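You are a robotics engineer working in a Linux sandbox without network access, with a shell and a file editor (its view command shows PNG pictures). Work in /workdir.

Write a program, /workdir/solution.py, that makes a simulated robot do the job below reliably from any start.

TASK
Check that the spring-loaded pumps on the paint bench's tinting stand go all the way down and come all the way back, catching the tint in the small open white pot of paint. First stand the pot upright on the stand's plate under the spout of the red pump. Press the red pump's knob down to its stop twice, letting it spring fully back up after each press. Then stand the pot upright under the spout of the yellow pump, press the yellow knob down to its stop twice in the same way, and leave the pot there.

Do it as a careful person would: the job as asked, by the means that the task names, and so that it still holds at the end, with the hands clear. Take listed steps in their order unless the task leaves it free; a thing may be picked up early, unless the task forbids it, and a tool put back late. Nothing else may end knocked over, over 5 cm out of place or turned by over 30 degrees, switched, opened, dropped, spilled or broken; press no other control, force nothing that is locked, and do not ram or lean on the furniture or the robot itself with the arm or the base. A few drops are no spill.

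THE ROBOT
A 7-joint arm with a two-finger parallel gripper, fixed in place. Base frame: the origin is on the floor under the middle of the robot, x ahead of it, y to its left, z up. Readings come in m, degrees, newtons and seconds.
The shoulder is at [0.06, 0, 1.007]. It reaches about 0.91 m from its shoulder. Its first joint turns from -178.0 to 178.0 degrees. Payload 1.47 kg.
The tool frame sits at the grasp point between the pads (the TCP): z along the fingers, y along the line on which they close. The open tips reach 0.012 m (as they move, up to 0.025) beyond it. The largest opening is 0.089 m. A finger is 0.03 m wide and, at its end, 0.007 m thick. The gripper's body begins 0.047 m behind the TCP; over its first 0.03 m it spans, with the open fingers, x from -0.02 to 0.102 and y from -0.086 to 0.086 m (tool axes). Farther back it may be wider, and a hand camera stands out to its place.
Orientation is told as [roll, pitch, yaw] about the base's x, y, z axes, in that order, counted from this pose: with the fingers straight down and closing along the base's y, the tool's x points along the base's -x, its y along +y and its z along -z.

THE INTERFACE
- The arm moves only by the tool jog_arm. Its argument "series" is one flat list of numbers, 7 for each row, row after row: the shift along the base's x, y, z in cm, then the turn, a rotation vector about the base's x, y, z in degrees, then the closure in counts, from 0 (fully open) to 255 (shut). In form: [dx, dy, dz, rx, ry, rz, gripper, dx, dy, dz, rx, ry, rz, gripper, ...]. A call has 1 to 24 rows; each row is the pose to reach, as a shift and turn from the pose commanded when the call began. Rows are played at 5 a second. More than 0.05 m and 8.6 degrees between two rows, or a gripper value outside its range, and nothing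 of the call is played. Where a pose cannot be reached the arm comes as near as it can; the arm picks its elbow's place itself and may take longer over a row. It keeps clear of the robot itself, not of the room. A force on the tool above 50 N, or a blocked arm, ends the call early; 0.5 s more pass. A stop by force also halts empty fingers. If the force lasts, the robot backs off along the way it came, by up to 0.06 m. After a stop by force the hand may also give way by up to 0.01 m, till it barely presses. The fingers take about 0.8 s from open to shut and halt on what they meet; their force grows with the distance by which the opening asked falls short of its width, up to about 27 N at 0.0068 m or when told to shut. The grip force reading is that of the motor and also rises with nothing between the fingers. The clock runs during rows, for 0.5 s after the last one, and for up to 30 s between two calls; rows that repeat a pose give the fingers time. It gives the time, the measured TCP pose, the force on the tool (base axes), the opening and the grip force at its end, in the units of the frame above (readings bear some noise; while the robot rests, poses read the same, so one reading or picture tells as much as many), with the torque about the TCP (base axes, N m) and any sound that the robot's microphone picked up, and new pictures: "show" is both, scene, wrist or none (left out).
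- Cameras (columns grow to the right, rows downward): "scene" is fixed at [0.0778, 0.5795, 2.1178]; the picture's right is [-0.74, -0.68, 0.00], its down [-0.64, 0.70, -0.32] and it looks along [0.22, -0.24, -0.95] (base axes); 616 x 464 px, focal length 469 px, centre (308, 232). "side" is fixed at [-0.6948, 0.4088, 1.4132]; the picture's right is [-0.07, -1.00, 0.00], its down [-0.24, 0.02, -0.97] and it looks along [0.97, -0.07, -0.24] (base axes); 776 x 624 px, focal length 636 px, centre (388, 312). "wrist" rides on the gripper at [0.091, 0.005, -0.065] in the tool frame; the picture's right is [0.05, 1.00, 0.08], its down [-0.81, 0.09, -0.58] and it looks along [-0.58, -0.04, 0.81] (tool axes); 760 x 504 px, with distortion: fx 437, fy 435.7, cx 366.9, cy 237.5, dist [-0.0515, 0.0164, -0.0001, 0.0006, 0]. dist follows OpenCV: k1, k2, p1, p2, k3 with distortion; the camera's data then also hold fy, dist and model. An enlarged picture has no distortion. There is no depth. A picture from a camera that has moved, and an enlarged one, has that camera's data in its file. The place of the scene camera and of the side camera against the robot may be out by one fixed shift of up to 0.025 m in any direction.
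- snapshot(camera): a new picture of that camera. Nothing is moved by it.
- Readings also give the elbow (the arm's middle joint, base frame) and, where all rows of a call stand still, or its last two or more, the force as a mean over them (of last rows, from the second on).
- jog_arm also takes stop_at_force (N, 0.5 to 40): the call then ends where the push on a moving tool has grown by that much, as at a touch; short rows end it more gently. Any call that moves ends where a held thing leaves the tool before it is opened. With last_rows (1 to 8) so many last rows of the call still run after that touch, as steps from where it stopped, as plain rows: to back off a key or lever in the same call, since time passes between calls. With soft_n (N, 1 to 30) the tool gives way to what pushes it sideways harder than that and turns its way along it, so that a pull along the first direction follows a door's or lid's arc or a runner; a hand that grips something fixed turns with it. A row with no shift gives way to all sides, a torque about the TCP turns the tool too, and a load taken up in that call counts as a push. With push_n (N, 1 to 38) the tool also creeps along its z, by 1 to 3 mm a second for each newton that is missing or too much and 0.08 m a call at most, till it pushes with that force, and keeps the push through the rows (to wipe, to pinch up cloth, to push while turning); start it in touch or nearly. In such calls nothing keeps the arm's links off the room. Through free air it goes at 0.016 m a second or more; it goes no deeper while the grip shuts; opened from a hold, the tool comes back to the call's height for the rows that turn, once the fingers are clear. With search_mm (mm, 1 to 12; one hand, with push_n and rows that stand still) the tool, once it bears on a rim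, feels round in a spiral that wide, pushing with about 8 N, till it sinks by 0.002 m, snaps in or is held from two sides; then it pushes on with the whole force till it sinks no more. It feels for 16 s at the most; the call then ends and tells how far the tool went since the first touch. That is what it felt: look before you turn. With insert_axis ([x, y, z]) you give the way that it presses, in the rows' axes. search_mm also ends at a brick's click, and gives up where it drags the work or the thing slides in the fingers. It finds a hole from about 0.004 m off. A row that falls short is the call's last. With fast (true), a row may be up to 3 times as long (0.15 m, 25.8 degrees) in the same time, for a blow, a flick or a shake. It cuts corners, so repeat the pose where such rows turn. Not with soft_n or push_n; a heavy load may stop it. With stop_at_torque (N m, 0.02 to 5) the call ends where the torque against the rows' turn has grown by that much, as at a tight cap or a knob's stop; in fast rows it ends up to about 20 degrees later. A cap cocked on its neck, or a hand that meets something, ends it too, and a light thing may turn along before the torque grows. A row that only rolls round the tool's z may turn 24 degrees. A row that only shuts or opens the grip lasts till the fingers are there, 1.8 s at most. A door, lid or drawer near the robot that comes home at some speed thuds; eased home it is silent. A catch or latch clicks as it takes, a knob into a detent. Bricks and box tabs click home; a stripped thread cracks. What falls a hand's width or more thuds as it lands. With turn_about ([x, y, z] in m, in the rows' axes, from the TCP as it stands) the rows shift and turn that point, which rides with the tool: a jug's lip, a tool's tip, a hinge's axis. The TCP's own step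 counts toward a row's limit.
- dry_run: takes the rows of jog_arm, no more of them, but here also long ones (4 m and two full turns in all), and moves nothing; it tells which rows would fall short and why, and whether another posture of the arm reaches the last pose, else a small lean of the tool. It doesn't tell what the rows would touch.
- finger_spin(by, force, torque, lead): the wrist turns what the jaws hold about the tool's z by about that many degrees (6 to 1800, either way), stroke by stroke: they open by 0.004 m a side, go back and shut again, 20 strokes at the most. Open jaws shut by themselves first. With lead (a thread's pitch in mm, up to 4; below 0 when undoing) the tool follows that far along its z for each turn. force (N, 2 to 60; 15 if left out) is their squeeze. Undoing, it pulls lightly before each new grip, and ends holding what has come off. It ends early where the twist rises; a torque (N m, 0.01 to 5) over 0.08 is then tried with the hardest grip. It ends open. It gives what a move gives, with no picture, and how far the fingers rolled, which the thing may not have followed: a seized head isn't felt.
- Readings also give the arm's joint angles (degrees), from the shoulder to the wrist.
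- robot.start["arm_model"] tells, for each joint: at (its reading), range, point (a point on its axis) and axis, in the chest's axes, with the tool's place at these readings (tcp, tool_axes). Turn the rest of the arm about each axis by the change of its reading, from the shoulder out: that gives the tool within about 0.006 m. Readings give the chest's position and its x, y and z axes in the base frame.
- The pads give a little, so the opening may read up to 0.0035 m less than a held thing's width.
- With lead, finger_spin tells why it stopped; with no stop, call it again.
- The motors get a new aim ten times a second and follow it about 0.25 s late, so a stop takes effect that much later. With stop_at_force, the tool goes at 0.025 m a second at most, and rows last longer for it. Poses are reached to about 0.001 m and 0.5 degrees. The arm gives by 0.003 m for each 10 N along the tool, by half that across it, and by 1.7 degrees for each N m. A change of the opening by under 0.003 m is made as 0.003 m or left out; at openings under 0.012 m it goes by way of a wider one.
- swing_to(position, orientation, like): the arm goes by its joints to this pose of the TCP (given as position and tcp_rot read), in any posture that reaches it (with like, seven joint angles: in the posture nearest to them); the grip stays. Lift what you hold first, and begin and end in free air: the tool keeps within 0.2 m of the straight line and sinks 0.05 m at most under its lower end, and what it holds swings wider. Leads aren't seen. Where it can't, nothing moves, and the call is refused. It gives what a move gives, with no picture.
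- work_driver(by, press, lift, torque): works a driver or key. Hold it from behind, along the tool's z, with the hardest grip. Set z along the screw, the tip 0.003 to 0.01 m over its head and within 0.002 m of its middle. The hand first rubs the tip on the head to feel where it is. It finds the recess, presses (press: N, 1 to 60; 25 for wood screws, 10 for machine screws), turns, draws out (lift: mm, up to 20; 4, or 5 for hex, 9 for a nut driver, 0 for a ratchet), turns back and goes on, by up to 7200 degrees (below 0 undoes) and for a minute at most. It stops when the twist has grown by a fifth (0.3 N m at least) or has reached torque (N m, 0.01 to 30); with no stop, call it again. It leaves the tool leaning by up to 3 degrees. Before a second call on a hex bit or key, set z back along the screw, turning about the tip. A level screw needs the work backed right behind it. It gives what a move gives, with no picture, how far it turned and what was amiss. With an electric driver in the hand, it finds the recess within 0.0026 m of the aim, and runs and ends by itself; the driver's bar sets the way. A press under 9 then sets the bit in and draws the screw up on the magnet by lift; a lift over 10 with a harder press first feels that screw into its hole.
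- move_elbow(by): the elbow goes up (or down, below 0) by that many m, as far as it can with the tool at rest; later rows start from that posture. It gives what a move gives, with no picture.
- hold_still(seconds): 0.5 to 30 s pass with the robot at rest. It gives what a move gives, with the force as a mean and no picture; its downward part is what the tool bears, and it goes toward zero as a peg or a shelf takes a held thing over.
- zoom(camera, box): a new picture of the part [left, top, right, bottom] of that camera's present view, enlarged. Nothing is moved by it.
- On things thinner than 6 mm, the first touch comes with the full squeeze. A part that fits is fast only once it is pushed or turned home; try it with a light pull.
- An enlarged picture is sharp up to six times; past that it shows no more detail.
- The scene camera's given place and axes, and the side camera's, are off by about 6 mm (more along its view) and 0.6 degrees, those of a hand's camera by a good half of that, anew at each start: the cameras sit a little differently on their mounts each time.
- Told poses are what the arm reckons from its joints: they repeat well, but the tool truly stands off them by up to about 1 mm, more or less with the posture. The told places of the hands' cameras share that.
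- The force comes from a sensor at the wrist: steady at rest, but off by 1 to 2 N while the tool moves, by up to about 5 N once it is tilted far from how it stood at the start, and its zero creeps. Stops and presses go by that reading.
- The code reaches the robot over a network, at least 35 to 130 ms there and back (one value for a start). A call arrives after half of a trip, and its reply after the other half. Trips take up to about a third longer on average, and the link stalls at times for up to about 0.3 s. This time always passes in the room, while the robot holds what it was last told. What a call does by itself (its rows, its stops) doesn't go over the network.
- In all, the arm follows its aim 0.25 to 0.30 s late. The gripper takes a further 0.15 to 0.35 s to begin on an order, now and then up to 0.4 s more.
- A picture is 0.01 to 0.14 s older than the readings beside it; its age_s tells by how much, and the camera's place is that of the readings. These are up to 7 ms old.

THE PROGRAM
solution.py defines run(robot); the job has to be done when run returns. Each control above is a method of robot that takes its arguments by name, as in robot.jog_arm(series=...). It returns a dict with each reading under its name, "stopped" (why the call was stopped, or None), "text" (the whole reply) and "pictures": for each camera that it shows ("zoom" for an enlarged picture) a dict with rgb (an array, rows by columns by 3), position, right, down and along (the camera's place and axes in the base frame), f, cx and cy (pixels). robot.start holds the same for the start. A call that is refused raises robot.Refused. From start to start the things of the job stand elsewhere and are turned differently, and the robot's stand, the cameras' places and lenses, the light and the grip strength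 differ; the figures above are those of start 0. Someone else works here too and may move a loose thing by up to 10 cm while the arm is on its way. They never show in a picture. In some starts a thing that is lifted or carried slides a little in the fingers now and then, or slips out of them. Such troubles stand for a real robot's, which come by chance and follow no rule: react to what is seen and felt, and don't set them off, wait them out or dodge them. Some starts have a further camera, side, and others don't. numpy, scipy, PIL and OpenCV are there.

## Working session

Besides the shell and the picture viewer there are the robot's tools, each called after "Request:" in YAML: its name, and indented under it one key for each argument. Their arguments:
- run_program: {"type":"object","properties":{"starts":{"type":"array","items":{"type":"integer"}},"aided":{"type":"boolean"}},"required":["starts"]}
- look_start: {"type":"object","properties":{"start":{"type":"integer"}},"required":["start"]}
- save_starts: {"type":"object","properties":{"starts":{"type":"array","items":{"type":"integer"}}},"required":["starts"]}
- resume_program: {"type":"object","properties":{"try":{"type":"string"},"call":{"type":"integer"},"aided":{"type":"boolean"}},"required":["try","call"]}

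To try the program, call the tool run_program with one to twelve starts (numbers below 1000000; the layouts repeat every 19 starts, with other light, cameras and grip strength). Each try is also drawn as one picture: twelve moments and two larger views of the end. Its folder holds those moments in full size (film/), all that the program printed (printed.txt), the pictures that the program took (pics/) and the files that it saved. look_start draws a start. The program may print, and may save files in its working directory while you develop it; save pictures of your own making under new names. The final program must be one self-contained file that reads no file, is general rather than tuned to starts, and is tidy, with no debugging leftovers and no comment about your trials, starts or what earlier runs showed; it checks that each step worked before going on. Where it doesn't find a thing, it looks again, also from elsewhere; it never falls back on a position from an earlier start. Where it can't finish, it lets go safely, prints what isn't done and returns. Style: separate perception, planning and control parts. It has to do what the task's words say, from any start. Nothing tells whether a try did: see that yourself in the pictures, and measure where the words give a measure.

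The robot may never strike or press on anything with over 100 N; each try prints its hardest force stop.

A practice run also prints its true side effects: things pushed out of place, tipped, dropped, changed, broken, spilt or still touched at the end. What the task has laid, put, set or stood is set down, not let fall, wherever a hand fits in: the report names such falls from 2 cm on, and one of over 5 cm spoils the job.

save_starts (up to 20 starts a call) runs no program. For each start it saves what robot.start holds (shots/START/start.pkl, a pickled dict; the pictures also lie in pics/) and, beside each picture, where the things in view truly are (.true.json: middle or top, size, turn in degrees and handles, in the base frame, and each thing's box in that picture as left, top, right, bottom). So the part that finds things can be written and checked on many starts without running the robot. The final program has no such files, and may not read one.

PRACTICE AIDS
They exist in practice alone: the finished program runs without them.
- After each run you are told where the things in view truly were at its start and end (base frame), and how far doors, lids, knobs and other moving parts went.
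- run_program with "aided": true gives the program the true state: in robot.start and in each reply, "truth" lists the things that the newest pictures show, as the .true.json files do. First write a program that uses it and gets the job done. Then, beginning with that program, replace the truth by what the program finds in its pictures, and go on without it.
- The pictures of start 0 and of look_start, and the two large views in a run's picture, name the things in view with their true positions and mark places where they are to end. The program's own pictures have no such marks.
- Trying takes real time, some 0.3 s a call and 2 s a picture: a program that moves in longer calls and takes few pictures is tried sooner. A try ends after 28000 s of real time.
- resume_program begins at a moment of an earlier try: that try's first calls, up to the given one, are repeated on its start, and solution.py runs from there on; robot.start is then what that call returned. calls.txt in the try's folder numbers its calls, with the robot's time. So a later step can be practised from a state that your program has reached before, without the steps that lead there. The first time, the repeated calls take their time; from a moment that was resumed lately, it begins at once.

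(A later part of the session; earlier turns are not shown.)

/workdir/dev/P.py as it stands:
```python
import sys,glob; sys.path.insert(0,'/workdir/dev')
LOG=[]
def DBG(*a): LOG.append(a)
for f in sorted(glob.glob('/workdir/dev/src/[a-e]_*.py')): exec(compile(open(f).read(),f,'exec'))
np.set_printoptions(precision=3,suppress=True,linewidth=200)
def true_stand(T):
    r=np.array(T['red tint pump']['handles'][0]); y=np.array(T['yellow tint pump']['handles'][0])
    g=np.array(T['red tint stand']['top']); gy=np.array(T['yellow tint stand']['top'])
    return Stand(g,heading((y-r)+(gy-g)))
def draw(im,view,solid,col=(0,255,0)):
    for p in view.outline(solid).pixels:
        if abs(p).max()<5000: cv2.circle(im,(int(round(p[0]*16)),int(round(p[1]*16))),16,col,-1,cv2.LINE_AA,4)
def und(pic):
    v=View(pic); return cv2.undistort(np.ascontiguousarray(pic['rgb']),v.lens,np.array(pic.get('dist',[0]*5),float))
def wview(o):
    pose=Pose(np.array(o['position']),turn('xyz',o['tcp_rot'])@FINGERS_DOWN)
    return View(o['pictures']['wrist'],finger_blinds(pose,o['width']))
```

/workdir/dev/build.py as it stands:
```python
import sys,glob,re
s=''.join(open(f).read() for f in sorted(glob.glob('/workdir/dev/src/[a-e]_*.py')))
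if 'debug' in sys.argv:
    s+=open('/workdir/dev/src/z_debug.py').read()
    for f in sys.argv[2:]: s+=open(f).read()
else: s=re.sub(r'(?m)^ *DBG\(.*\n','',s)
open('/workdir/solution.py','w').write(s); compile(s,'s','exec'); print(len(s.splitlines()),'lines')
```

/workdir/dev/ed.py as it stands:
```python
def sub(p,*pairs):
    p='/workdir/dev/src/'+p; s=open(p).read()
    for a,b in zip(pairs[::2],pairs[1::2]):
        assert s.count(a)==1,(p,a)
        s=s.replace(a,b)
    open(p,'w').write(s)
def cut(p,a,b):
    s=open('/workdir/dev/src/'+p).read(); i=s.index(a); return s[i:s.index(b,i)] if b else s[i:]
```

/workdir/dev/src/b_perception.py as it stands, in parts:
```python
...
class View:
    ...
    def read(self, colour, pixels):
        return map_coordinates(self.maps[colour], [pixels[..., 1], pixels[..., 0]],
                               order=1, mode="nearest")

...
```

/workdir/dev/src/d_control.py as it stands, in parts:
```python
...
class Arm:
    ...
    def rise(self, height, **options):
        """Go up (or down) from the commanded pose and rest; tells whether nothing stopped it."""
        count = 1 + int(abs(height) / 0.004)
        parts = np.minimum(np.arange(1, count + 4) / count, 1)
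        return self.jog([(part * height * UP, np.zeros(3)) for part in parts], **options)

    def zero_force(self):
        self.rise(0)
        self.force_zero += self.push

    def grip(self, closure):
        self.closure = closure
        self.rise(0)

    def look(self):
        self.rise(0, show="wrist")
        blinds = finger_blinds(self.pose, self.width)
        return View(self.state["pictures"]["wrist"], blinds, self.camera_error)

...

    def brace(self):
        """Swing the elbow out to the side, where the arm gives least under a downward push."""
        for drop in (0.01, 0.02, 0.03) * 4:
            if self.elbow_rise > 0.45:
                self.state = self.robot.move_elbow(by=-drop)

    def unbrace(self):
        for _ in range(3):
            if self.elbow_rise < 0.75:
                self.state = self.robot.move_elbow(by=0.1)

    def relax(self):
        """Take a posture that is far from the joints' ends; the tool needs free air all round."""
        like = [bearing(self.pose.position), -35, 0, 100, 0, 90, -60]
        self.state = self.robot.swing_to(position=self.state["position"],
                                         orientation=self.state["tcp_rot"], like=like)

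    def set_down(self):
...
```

Request:
run_program:
  starts: [21,23,31,32,33,34,35,36,37]
  aided: true

```text
start 21: the program ran to its end; ended at 386 s after 225 calls; force stops 0; side effects: none; picture: runs/020_start21/film.png
truly, at the start (base frame, m): tinting pot middle [0.13, 0.518, 0.917], turned -151.0 degrees; red tint stand top [0.305, 0.422, 0.887], turned -42.0 degrees; red tint pump middle [0.381, 0.506, 1.177], slid to -0.0 (shut 0.0, open 0.013); yellow tint stand top [0.432, 0.308, 0.887], turned -42.0 degrees; yellow tint pump middle [0.507, 0.392, 1.177], slid to -0.0 (shut 0.0, open 0.013); black tint pump middle [0.633, 0.278, 1.177], slid to -0.0 (shut 0.0, open 0.013)
truly, at the end (base frame, m): tinting pot middle [0.431, 0.306, 0.932], turned 167.0 degrees; red tint stand top [0.305, 0.422, 0.887], turned -42.0 degrees; red tint pump middle [0.381, 0.506, 1.177], slid to -0.0 (shut 0.0, open 0.013); yellow tint stand top [0.432, 0.308, 0.887], turned -42.0 degrees; yellow tint pump middle [0.507, 0.392, 1.177], slid to -0.0 (shut 0.0, open 0.013); black tint pump middle [0.633, 0.278, 1.177], slid to -0.0 (shut 0.0, open 0.013)
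truly, parts that move: red tint pump slides from 0 (shut) to 13 (open) mm: -0 at the start, -0 to 13 on the way, -0 at the end; yellow tint pump slides from 0 (shut) to 13 (open) mm: -0 at the start, -0 to 13 on the way, -0 at the end; black tint pump slides from 0 (shut) to 13 (open) mm: -0 at the start, -0 to -0 on the way, -0 at the end
, 0.2733, 1.2694] F [0.4, 0.1, -0.2] T [-0.05, -0.03, -0.02] w 0.0 q [53, -46, -1, 123, -4, 61, -85] pot [0.431, 0.306, 0.932] 0 [-0.0, -0.0, -0.0] 
225 inspect/look/rise 386.2 [0.2924, 0.2734, 1.2694] F [0.35, -0.03, -0.14] T [-0.04, -0.04, -0.02] w 0.0 q [53, -46, -1, 123, -4, 61, -85] pot [0.431, 0.306, 0.932] 0 [-0.0, -0.0, -0.0] 
   # pot [0.4326 0.3054 0.9773] 0.075 0.998 0.909 0
   # knob [0.3014 0.4182 0.889  0.0007] 0.966
Done: both pumps went down to their stops and came back twice.
                                                                                                                                                                                                                                                                                                                                                                                                                                                                                                                                                                                                                                                                                                                                                                                                                                                                                                                                                                                                                                                                                                                                                                                                                                                                                                                                                                                                                                                                                                                                                                                                                       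                                                                                                                                                                                                                                                                                                                                                                                                                                                         .

start 23: the program ran to its end; ended at 347 s after 207 calls; force stops 0; side effects: none; picture: runs/020_start23/film.png
truly, at the start (base frame, m): tinting pot middle [0.458, -0.078, 0.92], turned -28.0 degrees; red tint stand top [0.468, -0.245, 0.89], turned -130.0 degrees; red tint pump middle [0.555, -0.317, 1.18], slid to -0.0 (shut 0.0, open 0.013); yellow tint stand top [0.36, -0.376, 0.89], turned -130.0 degrees; yellow tint pump middle [0.446, -0.448, 1.18], slid to -0.0 (shut 0.0, open 0.013)
truly, at the end (base frame, m): tinting pot middle [0.357, -0.376, 0.935], turned -65.0 degrees; red tint stand top [0.468, -0.245, 0.89], turned -130.0 degrees; red tint pump middle [0.555, -0.317, 1.18], slid to -0.0 (shut 0.0, open 0.013); yellow tint stand top [0.36, -0.376, 0.89], turned -130.0 degrees; yellow tint pump middle [0.446, -0.448, 1.18], slid to -0.0 (shut 0.0, open 0.013); black tint pump middle [0.338, -0.579, 1.18], slid to -0.0 (shut 0.0, open 0.013)
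truly, parts that move: red tint pump slides from 0 (shut) to 13 (open) mm: -0 at the start, -0 to 13 on the way, -0 at the end; yellow tint pump slides from 0 (shut) to 13 (open) mm: -0 at the start, -0 to 13 on the way, -0 at the end; black tint pump slides from 0 (shut) to 13 (open) mm: -0 at the start, -0 to -0 on the way, -0 at the end
2, 1.2806] F [-0.2, -1.5, 0.3] T [0.17, -0.04, 0.12] w 0.0 q [-19, -45, -10, 119, -15, 63, -79] pot [0.357, -0.376, 0.935] 0 [-0.0, -0.0, -0.0] 
207 inspect/look/rise 347.2 [0.342, -0.2385, 1.2808] F [-0.24, -1.37, 0.27] T [0.15, -0.05, 0.11] w 0.0 q [-19, -45, -10, 119, -15, 63, -79] pot [0.357, -0.376, 0.935] 0 [-0.0, -0.0, -0.0] 
   # pot [ 0.3568 -0.3756  0.9804] 0.086 1.0 1.0 0
   # knob [ 0.4654 -0.2414  0.8914  0.001 ] 0.95
Done: both pumps went down to their stops and came back twice.
                                                                                                                                                                                                                                                                                                                                                                                                                                                                                                                                                                                                                                                                                                                                                                                                                                                                                                                                                                                                                                                                                                                                                                                                                                                                                                                                                                                                                                                                                                                                                                                                                       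                                                                                                                                                                                                                                                                                                                                                                                                                                                         .

start 31: the program ran to its end; ended at 354 s after 196 calls; force stops 0; side effects: none; picture: runs/020_start31/film.png
truly, at the start (base frame, m): tinting pot middle [0.172, 0.323, 0.918], turned 177.0 degrees; red tint stand top [0.328, 0.374, 0.888], turned -48.0 degrees; red tint pump middle [0.412, 0.449, 1.178], slid to -0.0 (shut 0.0, open 0.013); yellow tint stand top [0.441, 0.247, 0.888], turned -48.0 degrees; yellow tint pump middle [0.525, 0.322, 1.178], slid to -0.0 (shut 0.0, open 0.013); black tint pump middle [0.638, 0.195, 1.178], slid to -0.0 (shut 0.0, open 0.013)
truly, at the end (base frame, m): tinting pot middle [0.44, 0.245, 0.933], turned 136.0 degrees; red tint stand top [0.328, 0.374, 0.888], turned -48.0 degrees; red tint pump middle [0.412, 0.449, 1.178], slid to -0.0 (shut 0.0, open 0.013); yellow tint stand top [0.441, 0.247, 0.888], turned -48.0 degrees; yellow tint pump middle [0.525, 0.322, 1.178], slid to -0.0 (shut 0.0, open 0.013); black tint pump middle [0.638, 0.195, 1.178], slid to -0.0 (shut 0.0, open 0.013)
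truly, parts that move: red tint pump slides from 0 (shut) to 13 (open) mm: -0 at the start, -0 to 13 on the way, -0 at the end; yellow tint pump slides from 0 (shut) to 13 (open) mm: -0 at the start, -0 to 13 on the way, -0 at the end; black tint pump slides from 0 (shut) to 13 (open) mm: -0 at the start, -0 to -0 on the way, -0 at the end
2.1 [0.2981, 0.235, 1.274] F [-0.4, 0.4, 0.1] T [-0.04, -0.02, -0.05] w 0.0 q [40, -50, 2, 124, 1, 64, -88] pot [0.44, 0.245, 0.933] 0 [-0.0, -0.0, -0.0] 
196 inspect/look/rise 353.5 [0.2982, 0.2352, 1.2739] F [-0.33, 0.25, 0.09] T [-0.02, -0.01, -0.03] w 0.0 q [40, -50, 2, 124, 1, 64, -88] pot [0.44, 0.245, 0.933] 0 [-0.0, -0.0, -0.0] 
   # pot [0.4403 0.2448 0.979 ] 0.075 0.999 1.0 0
   # knob [0.3236 0.3737 0.8914 0.0012] 0.953
Done: both pumps went down to their stops and came back twice.
                                                                                                                                                                                                                                                                                                                                                                                                                                                                                                                                                                                                                                                                                                                                                                                                                                                                                                                                                                                                                                                                                                                                                                                                                                                                                                                                                                                                                                                                                                                                                                                                                       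                                                                                                                                                                                                                                                                                                                                                                                                                                                         .

start 32: the program ran to its end; ended at 398 s after 264 calls; force stops 0; side effects: none; picture: runs/020_start32/film.png
truly, at the start (base frame, m): tinting pot middle [0.655, -0.099, 0.924], turned 17.0 degrees; red tint stand top [0.444, -0.352, 0.894], turned -134.0 degrees; red tint pump middle [0.525, -0.43, 1.184], slid to -0.0 (shut 0.0, open 0.013); yellow tint stand top [0.326, -0.474, 0.894], turned -134.0 degrees; yellow tint pump middle [0.407, -0.553, 1.184], slid to -0.0 (shut 0.0, open 0.013)
truly, at the end (base frame, m): tinting pot middle [0.325, -0.475, 0.939], turned -47.0 degrees; red tint stand top [0.444, -0.352, 0.894], turned -134.0 degrees; red tint pump middle [0.525, -0.43, 1.184], slid to -0.0 (shut 0.0, open 0.013); yellow tint stand top [0.326, -0.474, 0.894], turned -134.0 degrees; yellow tint pump middle [0.407, -0.553, 1.184], slid to -0.0 (shut 0.0, open 0.013); black tint pump middle [0.289, -0.675, 1.184], slid to -0.0 (shut 0.0, open 0.013)
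truly, parts that move: red tint pump slides from 0 (shut) to 13 (open) mm: -0 at the start, -0 to 13 on the way, -0 at the end; yellow tint pump slides from 0 (shut) to 13 (open) mm: -0 at the start, -0 to 13 on the way, -0 at the end; black tint pump slides from 0 (shut) to 13 (open) mm: -0 at the start, -0 to -0 on the way, -0 at the end
1.2755] F [1.2, -0.5, 1.2] T [0.13, 0.22, -0.04] w 0.0 q [-25, -43, -23, 116, -14, 62, -93] pot [0.325, -0.475, 0.939] 0 [-0.0, -0.0, -0.0] 
264 inspect/look/rise 397.9 [0.2568, -0.3476, 1.2756] F [1.08, -0.64, 1.18] T [0.14, 0.2, -0.02] w 0.0 q [-25, -43, -23, 116, -14, 62, -93] pot [0.325, -0.475, 0.939] 0 [-0.0, -0.0, -0.0] 
   # pot [ 0.3252 -0.4765  0.9839] 0.075 0.999 0.967 0
   # knob [ 0.441  -0.349   0.8956  0.0009] 0.961
Done: both pumps went down to their stops and came back twice.
                                                                                                                                                                                                                                                                                                                                                                                                                                                                                                                                                                                                                                                                                                                                                                                                                                                                                                                                                                                                                                                                                                                                                                                                                                                                                                                                                                                                                                                                                                                                                                                                                       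                                                                                                                                                                                                                                                                                                                                                                                                                                                         .

start 33: the program ran to its end; ended at 349 s after 233 calls; force stops 0; side effects: none; picture: runs/020_start33/film.png
truly, at the start (base frame, m): tinting pot middle [0.373, -0.193, 0.931], turned 158.0 degrees; red tint stand top [0.451, -0.317, 0.901], turned -136.0 degrees; red tint pump middle [0.529, -0.398, 1.191], slid to -0.0 (shut 0.0, open 0.013); yellow tint stand top [0.329, -0.435, 0.901], turned -136.0 degrees; yellow tint pump middle [0.407, -0.516, 1.191], slid to -0.0 (shut 0.0, open 0.013)
truly, at the end (base frame, m): tinting pot middle [0.327, -0.433, 0.946], turned 135.0 degrees; red tint stand top [0.451, -0.317, 0.901], turned -136.0 degrees; red tint pump middle [0.529, -0.398, 1.191], slid to -0.0 (shut 0.0, open 0.013); yellow tint stand top [0.329, -0.435, 0.901], turned -136.0 degrees; yellow tint pump middle [0.407, -0.516, 1.191], slid to -0.0 (shut 0.0, open 0.013); black tint pump middle [0.285, -0.634, 1.191], slid to -0.0 (shut 0.0, open 0.013)
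truly, parts that move: red tint pump slides from 0 (shut) to 13 (open) mm: -0 at the start, -0 to 13 on the way, -0 at the end; yellow tint pump slides from 0 (shut) to 13 (open) mm: -0 at the start, -0 to 13 on the way, -0 at the end; black tint pump slides from 0 (shut) to 13 (open) mm: -0 at the start, -0 to -0 on the way, -0 at the end
.3044] F [0.1, 0.1, -0.2] T [-0.05, 0.0, -0.03] w 0.0 q [-17, -42, -19, 111, -20, 67, -80] pot [0.327, -0.433, 0.946] 0 [-0.0, -0.0, -0.0] 
233 inspect/look/rise 349.5 [0.2905, -0.3145, 1.3044] F [0.15, 0.03, -0.23] T [-0.05, 0.01, -0.04] w 0.0 q [-17, -42, -19, 111, -20, 67, -80] pot [0.327, -0.433, 0.946] 0 [-0.0, -0.0, -0.0] 
   # pot [ 0.3259 -0.4328  0.9919] 0.096 0.998 0.931 0
   # knob [ 0.4492 -0.3121  0.9043  0.0008] 0.94
Done: both pumps went down to their stops and came back twice.
                                                                                                                                                                                                                                                                                                                                                                                                                                                                                                                                                                                                                                                                                                                                                                                                                                                                                                                                                                                                                                                                                                                                                                                                                                                                                                                                                                                                                                                                                                                                                                                                                       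                                                                                                                                                                                                                                                                                                                                                                                                                                                         .

start 34: the program ran to its end; ended at 462 s after 266 calls; force stops 0; side effects: none; picture: runs/020_start34/film.png
truly, at the start (base frame, m): tinting pot middle [0.417, 0.302, 0.929], turned 171.0 degrees; red tint stand top [0.522, -0.032, 0.899], turned -96.0 degrees; red tint pump middle [0.634, -0.044, 1.189], slid to -0.0 (shut 0.0, open 0.013); yellow tint stand top [0.504, -0.201, 0.899], turned -96.0 degrees; yellow tint pump middle [0.616, -0.213, 1.189], slid to -0.0 (shut 0.0, open 0.013); black tint pump middle [0.597, -0.382, 1.189], slid to -0.0 (shut 0.0, open 0.013)
truly, at the end (base frame, m): tinting pot middle [0.501, -0.199, 0.944], turned 96.0 degrees; red tint stand top [0.522, -0.032, 0.899], turned -96.0 degrees; red tint pump middle [0.634, -0.044, 1.189], slid to -0.0 (shut 0.0, open 0.013); yellow tint stand top [0.504, -0.201, 0.899], turned -96.0 degrees; yellow tint pump middle [0.616, -0.213, 1.189], slid to -0.0 (shut 0.0, open 0.013); black tint pump middle [0.597, -0.382, 1.189], slid to -0.0 (shut 0.0, open 0.013)
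truly, parts that move: red tint pump slides from 0 (shut) to 13 (open) mm: -0 at the start, -0 to 13 on the way, -0 at the end; yellow tint pump slides from 0 (shut) to 13 (open) mm: -0 at the start, -0 to 13 on the way, -0 at the end; black tint pump slides from 0 (shut) to 13 (open) mm: -0 at the start, -0 to -0 on the way, -0 at the end
-0.1015, 1.2677] F [0.1, 1.4, 0.0] T [-0.15, 0.05, -0.15] w 0.0 q [0, -51, -11, 123, -7, 64, -92] pot [0.501, -0.199, 0.944] 0 [-0.0, -0.0, -0.0] 
266 inspect/look/rise 462.0 [0.3853, -0.1017, 1.2678] F [0.12, 1.32, 0.01] T [-0.13, 0.06, -0.14] w 0.0 q [0, -50, -11, 123, -7, 64, -92] pot [0.501, -0.199, 0.944] 0 [-0.0, -0.0, -0.0] 
   # pot [ 0.5015 -0.1986  0.9887] 0.082 1.0 1.0 0
   # knob [ 0.5195 -0.029   0.9003  0.0009] 0.943
Done: both pumps went down to their stops and came back twice.
                                                                                                                                                                                                                                                                                                                                                                                                                                                                                                                                                                                                                                                                                                                                                                                                                                                                                                                                                                                                                                                                                                                                                                                                                                                                                                                                                                                                                                                                                                                                                                                                                       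                                                                                                                                                                                                                                                                                                                                                                                                                                                         .

start 35: the program ran to its end; ended at 349 s after 232 calls; force stops 0; side effects: none; picture: runs/020_start35/film.png
truly, at the start (base frame, m): tinting pot middle [0.614, -0.025, 0.92], turned -179.0 degrees; red tint stand top [0.498, -0.29, 0.89], turned -131.0 degrees; red tint pump middle [0.583, -0.364, 1.18], slid to -0.0 (shut 0.0, open 0.013); yellow tint stand top [0.386, -0.417, 0.89], turned -131.0 degrees; yellow tint pump middle [0.47, -0.492, 1.18], slid to -0.0 (shut 0.0, open 0.013)
truly, at the end (base frame, m): tinting pot middle [0.383, -0.416, 0.935], turned 128.0 degrees; red tint stand top [0.498, -0.29, 0.89], turned -131.0 degrees; red tint pump middle [0.583, -0.364, 1.18], slid to -0.0 (shut 0.0, open 0.013); yellow tint stand top [0.386, -0.417, 0.89], turned -131.0 degrees; yellow tint pump middle [0.47, -0.492, 1.18], slid to -0.0 (shut 0.0, open 0.013); black tint pump middle [0.358, -0.619, 1.18], slid to -0.0 (shut 0.0, open 0.013)
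truly, parts that move: red tint pump slides from 0 (shut) to 13 (open) mm: -0 at the start, -0 to 13 on the way, -0 at the end; yellow tint pump slides from 0 (shut) to 13 (open) mm: -0 at the start, -0 to 13 on the way, -0 at the end; black tint pump slides from 0 (shut) to 13 (open) mm: -0 at the start, -0 to -0 on the way, -0 at the end
 1.2662] F [-1.0, 1.0, 1.1] T [-0.08, -0.05, -0.02] w 0.0 q [-3, -47, -21, 119, -30, 64, -69] pot [0.383, -0.416, 0.935] 0 [-0.0, -0.0, -0.0] 
232 inspect/look/rise 348.5 [0.3392, -0.2751, 1.2661] F [-0.87, 1.02, 1.07] T [-0.09, -0.04, -0.04] w 0.0 q [-3, -46, -21, 119, -30, 64, -70] pot [0.383, -0.416, 0.935] 0 [-0.0, -0.0, -0.0] 
   # pot [ 0.3827 -0.4165  0.9809] 0.064 1.0 1.0 0
   # knob [ 0.4956 -0.2862  0.8921  0.0007] 0.952
Done: both pumps went down to their stops and came back twice.
                                                                                                                                                                                                                                                                                                                                                                                                                                                                                                                                                                                                                                                                                                                                                                                                                                                                                                                                                                                                                                                                                                                                                                                                                                                                                                                                                                                                                                                                                                                                                                                                                       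                                                                                                                                                                                                                                                                                                                                                                                                                                                         .

start 36: the program ran to its end; ended at 367 s after 233 calls; force stops 0; side effects: none; picture: runs/020_start36/film.png
truly, at the start (base frame, m): tinting pot middle [0.541, -0.039, 0.918], turned -64.0 degrees; red tint stand top [0.474, -0.299, 0.888], turned -132.0 degrees; red tint pump middle [0.558, -0.373, 1.178], slid to -0.0 (shut 0.0, open 0.013); yellow tint stand top [0.361, -0.426, 0.888], turned -132.0 degrees; yellow tint pump middle [0.445, -0.5, 1.178], slid to -0.0 (shut 0.0, open 0.013)
truly, at the end (base frame, m): tinting pot middle [0.359, -0.425, 0.933], turned -113.0 degrees; red tint stand top [0.474, -0.299, 0.888], turned -132.0 degrees; red tint pump middle [0.558, -0.373, 1.178], slid to -0.0 (shut 0.0, open 0.013); yellow tint stand top [0.361, -0.426, 0.888], turned -132.0 degrees; yellow tint pump middle [0.445, -0.5, 1.178], slid to -0.0 (shut 0.0, open 0.013); black tint pump middle [0.333, -0.628, 1.178], slid to -0.0 (shut 0.0, open 0.013)
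truly, parts that move: red tint pump slides from 0 (shut) to 13 (open) mm: -0 at the start, -0 to 13 on the way, -0 at the end; yellow tint pump slides from 0 (shut) to 13 (open) mm: -0 at the start, -0 to 13 on the way, -0 at the end; black tint pump slides from 0 (shut) to 13 (open) mm: -0 at the start, -0 to -0 on the way, -0 at the end
318, 1.2989] F [-0.3, -0.4, 0.5] T [0.09, 0.01, 0.04] w 0.0 q [-5, -40, -25, 109, -24, 66, -78] pot [0.359, -0.425, 0.933] 0 [-0.0, -0.0, -0.0] 
233 inspect/look/rise 367.1 [0.3291, -0.318, 1.2991] F [-0.22, -0.28, 0.61] T [0.07, 0.01, 0.02] w 0.0 q [-5, -40, -25, 109, -24, 66, -78] pot [0.359, -0.425, 0.933] 0 [-0.0, -0.0, -0.0] 
   # pot [ 0.359  -0.4265  0.9773] 0.094 0.999 1.0 0
   # knob [ 0.4715 -0.2957  0.8891  0.0008] 0.95
Done: both pumps went down to their stops and came back twice.
                                                                                                                                                                                                                                                                                                                                                                                                                                                                                                                                                                                                                                                                                                                                                                                                                                                                                                                                                                                                                                                                                                                                                                                                                                                                                                                                                                                                                                                                                                                                                                                                                       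                                                                                                                                                                                                                                                                                                                                                                                                                                                         .

start 37: the program ran to its end; ended at 352 s after 225 calls; force stops 0; side effects: none; picture: runs/020_start37/film.png
truly, at the start (base frame, m): tinting pot middle [0.562, -0.062, 0.92], turned 144.0 degrees; red tint stand top [0.467, -0.305, 0.89], turned -130.0 degrees; red tint pump middle [0.553, -0.377, 1.18], slid to -0.0 (shut 0.0, open 0.013); yellow tint stand top [0.358, -0.435, 0.89], turned -130.0 degrees; yellow tint pump middle [0.444, -0.507, 1.18], slid to -0.0 (shut 0.0, open 0.013)
truly, at the end (base frame, m): tinting pot middle [0.357, -0.434, 0.935], turned 95.0 degrees; red tint stand top [0.467, -0.305, 0.89], turned -130.0 degrees; red tint pump middle [0.553, -0.377, 1.18], slid to -0.0 (shut 0.0, open 0.013); yellow tint stand top [0.358, -0.435, 0.89], turned -130.0 degrees; yellow tint pump middle [0.444, -0.507, 1.18], slid to -0.0 (shut 0.0, open 0.013); black tint pump middle [0.335, -0.638, 1.18], slid to -0.0 (shut 0.0, open 0.013)
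truly, parts that move: red tint pump slides from 0 (shut) to 13 (open) mm: -0 at the start, -0 to 13 on the way, -0 at the end; yellow tint pump slides from 0 (shut) to 13 (open) mm: -0 at the start, -0 to 13 on the way, -0 at the end; black tint pump slides from 0 (shut) to 13 (open) mm: -0 at the start, -0 to -0 on the way, -0 at the end
2754] F [-0.2, -0.2, -0.4] T [0.04, -0.06, 0.0] w 0.0 q [-15, -40, -18, 116, -18, 60, -81] pot [0.357, -0.434, 0.935] 0 [-0.0, -0.0, -0.0] 
225 inspect/look/rise 351.8 [0.3419, -0.2953, 1.2755] F [-0.22, -0.33, -0.45] T [0.06, -0.06, 0.01] w 0.0 q [-15, -40, -18, 116, -18, 61, -81] pot [0.357, -0.434, 0.935] 0 [-0.0, -0.0, -0.0] 
   # pot [ 0.3565 -0.4347  0.9779] 0.072 1.001 1.0 0
   # knob [ 0.4655 -0.301   0.8903  0.0012] 0.966
Done: both pumps went down to their stops and came back twice.
                                                                                                                                                                                                                                                                                                                                                                                                                                                                                                                                                                                                                                                                                                                                                                                                                                                                                                                                                                                                                                                                                                                                                                                                                                                                                                                                                                                                                                                                                                                                                                                                                       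                                                                                                                                                                                                                                                                                                                                                                                                                                                         .
```

```bash
cd /workdir && python dev/summ.py 020
```

```text
== 020_start23 L4 Done standerr [-0. -2.  1.] 0.4 | sp 2/0.68 | sp 1/0.61 | stand 0.85 0.81 0.94 0.94 | pot n12 sup 0.99 | sag -2..0 tilt 1 sup 0.59 | knob 0.9 0.9 0.8 0.9 0.9 1.0 sup 0.95
   13.9mm 32N -88/70 TT | 14.1mm 35N -86/71 TT | 13.8mm 33N -85/69 TT | 13.8mm 30N -80/69 TT maxq [ 57  69  88 157  77 122 164] braces 8
== 020_start37 L18 Done standerr [-0. -1. -2.] -0.4 | sp 1/0.66 | sp 1/0.66 | stand 0.78 0.80 0.91 0.87 | pot n12 sup 0.95 | sag -2..0 tilt 3 sup 0.81 | knob 0.8 0.7 0.5 1.2 1.3 1.2 sup 0.96
   13.1mm 19N -75/66 TT | 13.9mm 19N -74/66 TT | 14.0mm 33N -76/72 TT | 13.9mm 33N -75/72 TT maxq [ 70  61  76 147  68 130 155] braces 8
== 020_start35 L16 Done standerr [-1. -2.  1.] 0.0 | sp 3/0.56 | sp 1/0.61 | stand 0.83 0.84 0.93 0.88 | pot n12 sup 0.88 | sag -2..7 tilt 4 sup 0.75 | knob 0.2 0.4 0.4 0.5 0.8 0.7 sup 0.94
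   14.0mm 21N -82/69 TT | 14.0mm 23N -81/69 TT | 13.1mm 29N -79/69 TT | 13.8mm 23N -76/69 TT maxq [ 66  66  82 143  68 122 163] braces 8
    !    # SLID 0.007 -3.44 0.009 0.008 [-0. -0.  0.]
== 020_start31 L12 Done standerr [-1. -1.  1.] -0.5 | sp 1/0.70 | sp 1/0.67 | stand 0.76 0.77 0.90 0.94 | pot n12 sup 0.96 | sag -1..3 tilt 3 sup 0.96 | knob 0.8 0.6 0.7 1.2 1.2 1.2 sup 0.95
   13.5mm 28N 88/67 TT | 13.8mm 26N 82/67 TT | 13.8mm 37N 86/70 TT | 13.6mm 37N 88/70 TT maxq [ 77  64  88 174  49 124 149] braces 8
== 020_start33 L14 Done standerr [-0. -3.  1.] -0.1 | sp 1/0.64 | sp 1/0.60 | stand 0.84 0.81 0.90 0.91 | pot n12 sup 0.87 | sag -0..1 tilt 2 sup 0.97 | knob 0.4 0.4 0.3 0.8 0.8 0.8 sup 0.91
   15.1mm 31N -77/76 TT | 13.4mm 29N -78/75 TT | 12.9mm 25N -78/73 TT | 12.8mm 26N -79/73 TT maxq [ 99  60  79 166  54 131 156] braces 8
== 020_start36 L17 Done standerr [ 0. -2. -1.] 0.3 | sp 1/0.70 | sp 1/0.62 | stand 0.83 0.78 0.92 0.87 | pot n12 sup 0.84 | sag -1..0 tilt 1 sup 0.89 | knob 0.3 0.3 0.3 0.7 0.8 0.8 sup 0.91
   13.3mm 36N -86/68 TT | 13.1mm 34N -82/67 TT | 13.1mm 34N -77/73 TT | 13.2mm 34N -72/74 TT maxq [ 88  65 145 146  67 124 142] braces 6
== 020_start32 L13 Done standerr [-0. -2.  0.] 0.2 | sp 2/0.49 | sp 1/0.46 | stand 0.83 0.80 0.92 0.85 | pot n14 sup 0.90 | sag -0..7 tilt 6 sup 0.80 | knob 0.7 0.3 0.4 0.9 0.8 0.9 sup 0.93
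   13.2mm 24N 95/89 TT | 13.4mm 23N 73/70 TT | 13.4mm 22N -70/72 TT | 13.2mm 23N -78/71 TT maxq [174  59 154 145  56 132 160] braces 5
    !    # SLID 0.007 -3.44 0.009 0.007 [-0. -0.  0.]
== 020_start21 L2 Done standerr [ 1. -3.  1.] 0.4 | sp 1/0.57 | sp 1/0.51 | stand 0.81 0.81 0.94 0.92 | pot n13 sup 0.87 | sag -0..1 tilt 1 sup 0.94 | knob 0.4 0.6 0.4 0.8 0.7 0.8 0.7 sup 0.95
   13.5mm 36N 85/68 TT | 14.0mm 34N 79/69 TT | 13.3mm 32N 79/69 TT | 13.3mm 32N 79/69 TF | 13.3mm 32N 83/69 TT maxq [ 81  59  85 154  49 124 142] braces 10
== 020_start34 L15 Done standerr [-2. -1. -0.] -0.4 | sp 1/0.73 | sp 1/0.71 | stand 0.78 0.78 0.87 0.88 | pot n16 sup 0.83 | sag -3..8 tilt 4 sup 0.71 | knob 0.4 0.4 0.4 1.0 1.0 0.9 sup 0.93
   14.2mm 37N -93/72 TT | 13.2mm 35N -90/71 TT | 13.1mm 32N -84/74 TT | 13.2mm 31N -81/75 TT maxq [ 87  67  93 150  75 134 143] braces 11
    !    # SLID 0.008 -3.12 0.009 0.009 [-0. -0.  0.]
    !    # SLID 0.008 -3.27 0.008 0.008 [-0. -0.  0.]
```

```bash
cd /workdir && grep -n "pressed" runs/020_start21/printed.txt; n=$(grep -n "pressed False" runs/020_start21/printed.txt | cut -d: -f1); sed -n "$((n-28)),$((n+16))p" runs/020_start21/printed.txt | sed 's/ T \[[^]]*\]//' | cut -c1-230
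```

```text
106:   # pressed True
151:   # pressed True
244:   # pressed True
260:   # pressed False
303:   # pressed True
   # step 8.45 16.87 False
171 press_knob/press/rise 297.3 [0.539, 0.4267, 1.2153] F [4.5, 1.95, 19.0] w 0.0 q [-7, 31, 78, 67, -41, 75, 19] pot [0.431, 0.306, 0.932] 0 [-0.0, 0.0095, -0.0] 
   # step 9.95 19.35 False
172 press_knob/press/rise 298.9 [0.5387, 0.4269, 1.2138] F [5.38, 1.84, 22.36] w 0.0 q [-8, 31, 78, 68, -40, 74, 19] pot [0.431, 0.306, 0.932] 0 [-0.0, 0.0113, -0.0] 
   # step 11.45 22.71 False
173 press_knob/press/rise 300.6 [0.5386, 0.4268, 1.2123] F [5.84, 1.69, 24.82] w 0.0 q [-9, 31, 78, 68, -40, 74, 19] pot [0.431, 0.306, 0.932] 0 [-0.0, 0.0127, -0.0] 
   # step 12.95 25.17 False
174 press_knob/press/rise 302.0 [0.5385, 0.4267, 1.2119] F [5.81, 1.35, 28.74] w 0.0 q [-9, 30, 79, 69, -40, 73, 19] pot [0.431, 0.306, 0.932] 0 [-0.0, 0.013, -0.0] 
   # step 13.35 29.09 False
175 press_knob/press/rise 303.4 [0.5385, 0.4267, 1.2119] F [4.83, -0.57, 31.49] w 0.0 q [-9, 30, 79, 69, -40, 73, 19] pot [0.431, 0.306, 0.932] 0 [-0.0, 0.013, -0.0] 
   # step 13.35 31.84 True
176 press_knob/press/rise 306.8 [0.5388, 0.4272, 1.2308] F [0.07, 0.25, -0.32] w 0.0 q [-1, 32, 74, 59, -41, 81, 17] pot [0.431, 0.306, 0.932] 0 [-0.0, -0.0, -0.0] 
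   # pressed True
177 work_pump/press_knob/move 308.9 [0.5404, 0.4275, 1.2528] F [0.2, 0.2, -0.3] w 0.0 q [6, 33, 71, 49, -42, 86, 15] pot [0.431, 0.306, 0.932] 0 [-0.0, -0.0, -0.0] 
178 work_pump/press_knob/unbrace 310.2 [0.5402, 0.4274, 1.2539] F [0.5, 0.5, -0.4] w 0.0 q [17, 25, 42, 51, -21, 81, 8] pot [0.431, 0.306, 0.932] 0 [-0.0, -0.0, -0.0] 
179 work_pump/press_knob/unbrace 311.6 [0.5399, 0.4276, 1.2529] F [0.3, 0.4, -0.1] w 0.0 q [32, 21, 15, 51, -7, 79, 2] pot [0.431, 0.306, 0.932] 0 [-0.0, -0.0, -0.0] 
181 reach/go_to/move 316.3 [0.2917, 0.274, 1.2698] F [0.2, 0.0, -0.1] w 0.0 q [44, -46, 3, 123, 3, 61, -91] pot [0.431, 0.306, 0.932] 0 [-0.0, -0.0, -0.0] 
182 inspect/look/rise 317.7 [0.2918, 0.274, 1.2699] F [0.24, 0.1, -0.18] w 0.0 q [44, -46, 3, 123, 3, 61, -91] pot [0.431, 0.306, 0.932] 0 [-0.0, -0.0, -0.0] 
   # pot [0.4325 0.3052 0.9774] 0.081 0.998 0.911 0
   # knob [0.3017 0.418  0.8888 0.0007] 0.965
183 press_knob/grip/rise 319.3 [0.2918, 0.274, 1.2699] F [0.23, 0.12, -0.17] w 0.0 q [44, -46, 3, 123, 3, 61, -91] pot [0.431, 0.306, 0.932] 0 [-0.0, -0.0, -0.0] 
184 dry reach/go_to/can_follow SHORT would fall short: row 2 (row 2: the arm is stretched; short by 0.02 m and 0.0 degrees; no clear posture reaches the last pose from here; it does with the tool turned by [10.0, -11.0, 0.0] degre
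185 dry reach/go_to/can_follow SHORT would fall short: row 3 (row 3: the arm is stretched; short by 0.02 m and 0.0 degrees; no clear posture reaches the last pose from here; it does with the tool turned by [10.0, -11.0, 0.0] degre
186 dry reach/go_to/can_follow SHORT would fall short: row 3 (row 3: the arm is stretched; short by 0.02 m and 0.0 degrees; no clear posture reaches the last pose from here; it does with the tool turned by [10.0, -11.0, 0.0] degre
188 reach/go_to/move 324.4 [0.5391, 0.4271, 1.2525] F [0.3, 0.1, 0.0] w 0.0 q [30, 21, 17, 53, -8, 78, 3] pot [0.431, 0.306, 0.932] 0 [-0.0, -0.0, -0.0] 
189 work_pump/press_knob/brace 325.9 [0.5391, 0.4271, 1.2527] F [0.4, 0.0, -0.4] w 0.0 q [30, 20, 17, 53, -8, 78, 3] pot [0.431, 0.306, 0.932] 0 [-0.0, -0.0, -0.0] 
190 work_pump/press_knob/brace 327.5 [0.5421, 0.4219, 1.2597] F [1.9, -5.3, 5.0] w 0.0 q [6, 31, 67, 51, -39, 84, 14] pot [0.431, 0.306, 0.932] 0 [-0.0, -0.0, -0.0] 
191 work_pump/press_knob/move 329.9 [0.5364, 0.433, 1.2254] F [0.7, 0.8, 1.9] w 0.0 q [1, 30, 68, 59, -36, 80, 15] pot [0.431, 0.306, 0.932] 0 [-0.0, 0.0003, -0.0] 
   # pressed False
192 work_pump/press_knob/move 332.4 [0.5399, 0.4272, 1.2521] F [0.3, 0.0, -0.3] w 0.0 q [7, 32, 66, 49, -38, 85, 14] pot [0.431, 0.306, 0.932] 0 [-0.0, -0.0, -0.0] 
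193 work_pump/press_knob/unbrace 333.8 [0.5392, 0.4274, 1.2522] F [0.2, 0.0, -0.3] w 0.0 q [21, 23, 33, 51, -16, 80, 6] pot [0.431, 0.306, 0.932] 0 [-0.0, -0.0, -0.0] 
195 reach/go_to/move 338.6 [0.2918, 0.2737, 1.2689] F [0.3, 0.1, -0.1] w 0.0 q [33, -47, 7, 123, 12, 62, -98] pot [0.431, 0.306, 0.932] 0 [-0.0, -0.0, -0.0] 
196 inspect/look/rise 340.0 [0.292, 0.2738, 1.269] F [0.38, 0.03, -0.17] w 0.0 q [33, -47, 7, 123, 12, 62, -98] pot [0.431, 0.306, 0.932] 0 [-0.0, -0.0, -0.0] 
   # pot [0.4329 0.3051 0.9775] 0.068 0.999 0.948 0
   # knob [0.3016 0.418  0.8893 0.0008] 0.964
197 press_knob/grip/rise 341.6 [0.292, 0.2738, 1.269] F [0.36, 0.02, -0.18] w 0.0 q [33, -47, 7, 123, 12, 62, -98] pot [0.431, 0.306, 0.932] 0 [-0.0, -0.0, -0.0] 
198 dry reach/go_to/can_follow SHORT would fall short: row 2 (row 2: the arm is stretched; short by 0.021 m and 0.0 degrees; no clear posture reaches the last pose from here; it does with the tool turned by [10.0, -11.0, 0.0] degr
199 dry reach/go_to/can_follow SHORT would fall short: row 3 (row 3: the arm is stretched; short by 0.021 m and 0.0 degrees; no clear posture reaches the last pose from here; it does with the tool turned by [10.0, -11.0, 0.0] degr
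200 dry reach/go_to/can_follow SHORT would fall short: row 3 (row 3: the arm is stretched; short by 0.021 m and 0.0 degrees; no clear posture reaches the last pose from here; it does with the tool turned by [10.0, -11.0, 0.0] degr
202 reach/go_to/move 346.6 [0.5396, 0.4278, 1.2526] F [0.3, 0.5, 0.3] w 0.0 q [23, 23, 30, 50, -14, 80, 5] pot [0.431, 0.306, 0.932] 0 [-0.0, -0.0, -0.0] 
203 work_pump/press_knob/brace 347.8 [0.5397, 0.4274, 1.2531] F [0.4, 0.1, -0.4] w 0.0 q [13, 27, 50, 50, -26, 82, 10] pot [0.431, 0.306, 0.932] 0 [-0.0, -0.0, -0.0] 
204 work_pump/press_knob/brace 349.1 [0.5402, 0.4267, 1.2536] F [0.4, -0.3, 0.4] w 0.0 q [5, 36, 78, 48, -48, 89, 16] pot [0.431, 0.306, 0.932] 0 [-0.0, -0.0, -0.0] 
205 work_pump/press_knob/move 351.1 [0.5383, 0.4283, 1.2309] F [0.2, 0.0, -0.3] w 0.0 q [-1, 35, 80, 58, -46, 83, 18] pot [0.431, 0.306, 0.932] 0 [-0.0, -0.0, -0.0] 
206 press/zero_force/rise 352.6 [0.5386, 0.4283, 1.2308] F [0.28, -0.03, -0.28] w 0.0 q [-1, 35, 80, 58, -46, 83, 18] pot [0.431, 0.306, 0.932] 0 [-0.0, -0.0, -0.0] 
207 press_knob/press/rise 354.0 [0.5384, 0.4287, 1.2284] F [0.33, -0.02, -0.1] w 0.0 q [-2, 35, 80, 59, -46, 83, 19] pot [0.431, 0.306, 0.932] 0 [-0.0, -0.0, -0.0] 
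```

```bash
cd /workdir/dev && python - <<'E'
from ed import *
sub('d_control.py',
"""    def zero_force(self):
        self.rise(0)
""","""    def rest(self, **options):
        self.rise(0, **options)

    def zero_force(self):
        self.rest()
""",
"""        self.closure = closure
        self.rise(0)
""","""        self.closure = closure
        self.rest()
""",
"""        self.rise(0, show="wrist")
""","""        self.rest(show="wrist")
""",
"""    def brace(self):
""","""    def lift_elbow(self, height):
        self.robot.move_elbow(by=height)
        self.rest()

    def brace(self):
""",
"self.state = self.robot.move_elbow(by=-drop)","self.lift_elbow(-drop)",
"self.state = self.robot.move_elbow(by=0.1)","self.lift_elbow(0.1)",
"""        self.state = self.robot.swing_to(position=self.state["position"],
                                         orientation=self.state["tcp_rot"], like=like)
""","""        self.robot.swing_to(position=self.state["position"], orientation=self.state["tcp_rot"],
                            like=like)
        self.rest()
""",
"""        self.rise(0)
        for _ in range(30):""","""        self.rest()
        for _ in range(30):""")
E
grep -n "rise(0" src/*.py
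cd /workdir; python - <<'E'
import glob,re,numpy as np
# largest tool excursion reported straight after an elbow move, and any move of the pot before the first grasp
worst=[]
for d in sorted(glob.glob('runs/01[47]_*')+glob.glob('runs/020_*')):
    L=open(d+'/printed.txt').read().splitlines()
    prev=None; pots=[]
    seen=False
    for l in L:
        m=re.match(r'\d+ (\S+) [\d.]+ (\[[^]]*\])',l)
        if not m: continue
        p=np.array(eval(m.group(2)))
        if 'brace' in m.group(1): worst.append((round(np.linalg.norm(p-prev)*1000,1),round((p-prev)[2]*1000,1),d[5:],m.group(1)[-7:]))
        prev=p
        k=re.search(r'pot (\[[^]]*\])',l)
        if 'move_pot/grip' in l: seen=True
        if k and not seen: pots.append(eval(k.group(1)))
    print(d[5:],np.ptp(pots,axis=0).round(3),end='; ')
print(); print(sorted(worst)[-8:])
E
```

```text
src/d_control.py:78:        self.rise(0, **options)
014_start11 [0. 0. 0.]; 014_start18 [0. 0. 0.]; 014_start9 [0. 0. 0.]; 017_start148713 [0. 0. 0.]; 017_start169195 [0. 0. 0.]; 017_start319507 [0. 0. 0.]; 017_start474592 [0. 0. 0.]; 017_start561571 [0. 0. 0.]; 017_start589920 [0. 0. 0.]; 017_start618816 [0. 0. 0.]; 017_start710620 [0. 0. 0.]; 017_start80465 [0. 0. 0.]; 017_start813133 [0. 0. 0.]; 017_start949436 [0. 0. 0.]; 017_start984154 [0. 0. 0.]; 020_start21 [0. 0. 0.]; 020_start23 [0. 0. 0.]; 020_start31 [0. 0. 0.]; 020_start32 [0. 0. 0.]; 020_start33 [0. 0. 0.]; 020_start34 [0. 0. 0.]; 020_start35 [0. 0. 0.]; 020_start36 [0. 0. 0.]; 020_start37 [0. 0. 0.]; 
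[(np.float64(2.4), np.float64(1.9), '017_start710620', 'unbrace'), (np.float64(2.5), np.float64(2.5), '017_start813133', 'unbrace'), (np.float64(2.7), np.float64(-1.3), '020_start34', 'b/brace'), (np.float64(2.7), np.float64(2.2), '017_start710620', 'b/brace'), (np.float64(3.1), np.float64(-1.8), '017_start710620', 'b/brace'), (np.float64(3.1), np.float64(2.2), '020_start34', 'unbrace'), (np.float64(7.8), np.float64(6.4), '017_start984154', 'unbrace'), (np.float64(9.2), np.float64(7.0), '020_start21', 'b/brace')]
```

```bash
cd /workdir && python dev/build.py && python -m pyflakes solution.py 2>&1 | head; awk 'length>100{print FILENAME": "FNR": "length}' solution.py; grep -n "DBG\|truth\|open(" solution.py; python - <<'E'
import ast,re,collections
s=open('/workdir/solution.py').read()
t=ast.parse(s)
names=set()
for n in ast.walk(t):
    if isinstance(n,(ast.FunctionDef,ast.ClassDef)): names.add(n.name)
    if isinstance(n,ast.Name) and isinstance(n.ctx,ast.Store): names.add(n.id)
    if isinstance(n,ast.alias): names.add(n.asname or n.name)
print([n for n in names if len(re.findall(r'\b'+n+r'\b',s))<2])
E
grep -n -B3 -A2 "^# ---" solution.py
```

```text
937 lines
python3.13: No module named pyflakes
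['run']
52-    return centre + offsets[length(offsets) <= radius]
53-
54-
55:# ------------------------------------------------------------------ shapes
56-
57-BENCH_HEIGHT = 0.88  # roughly; only where the search for the stand begins
--
137-        level = self.origin[2] + np.where(self.over_plate(points), 0.0, PLATE[0, 2])
138-        return points + (level - points[..., 2])[..., None] * UP
139-
140:# -------------------------------------------------------------- perception
141-
142-OUTLINE_NOISE = 0.00015  # of a whole outline, after averaging along it
--
408-    return [pose.position + corners * [1, side, 1] @ pose.axes.T for side in (-1, 1)]
409-
410-
411:# ---------------------------------------------------------------- planning
412-
413-MARGIN = 0.012  # kept between the hand and the stand
--
577-                if stand.over_plate(middle + shift).all()
578-                or not stand.over_plate(sole + shift).any()), key=length)
579-
580:# ----------------------------------------------------------------- control
581-
582-OPEN, AJAR, SHUT = 0, 150, 255
--
723-        self.rise(depth)
724-        return stroke_felt(trace) > KNOB_STROKE * (0.6 if stop_felt(trace) else 0.92)
725-
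726:# --------------------------------------------------------------------- job
727-
728-PRESSES = 2
```

```bash
cd /workdir && sed -i "s|^s=''.join(open(f).read() for f in|s='\\\\n\\\\n'.join(open(f).read().strip()+'\\\\n' for f in|" dev/build.py && head -2 dev/build.py && python dev/build.py && grep -n -B3 "^# ---" solution.py | head -30; md5sum solution.py; python -c "print([n%19 for n in (710658,952928,80468,319508,148718,618798,949437,561591,589940,813248,474593,984003)])"
```

```text
import sys,glob,re
s='\n\n'.join(open(f).read().strip()+'\n' for f in sorted(glob.glob('/workdir/dev/src/[a-e]_*.py')))
940 lines
52-    return centre + offsets[length(offsets) <= radius]
53-
54-
55:# ------------------------------------------------------------------ shapes
--
138-        return points + (level - points[..., 2])[..., None] * UP
139-
140-
141:# -------------------------------------------------------------- perception
--
409-    return [pose.position + corners * [1, side, 1] @ pose.axes.T for side in (-1, 1)]
410-
411-
412:# ---------------------------------------------------------------- planning
--
579-                or not stand.over_plate(sole + shift).any()), key=length)
580-
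581-
582:# ----------------------------------------------------------------- control
--
726-        return stroke_felt(trace) > KNOB_STROKE * (0.6 if stop_felt(trace) else 0.92)
727-
728-
729:# --------------------------------------------------------------------- job
ddad257aeee7669e9fa9279d527582de  solution.py
[1, 2, 3, 4, 5, 6, 7, 8, 9, 10, 11, 12]
```

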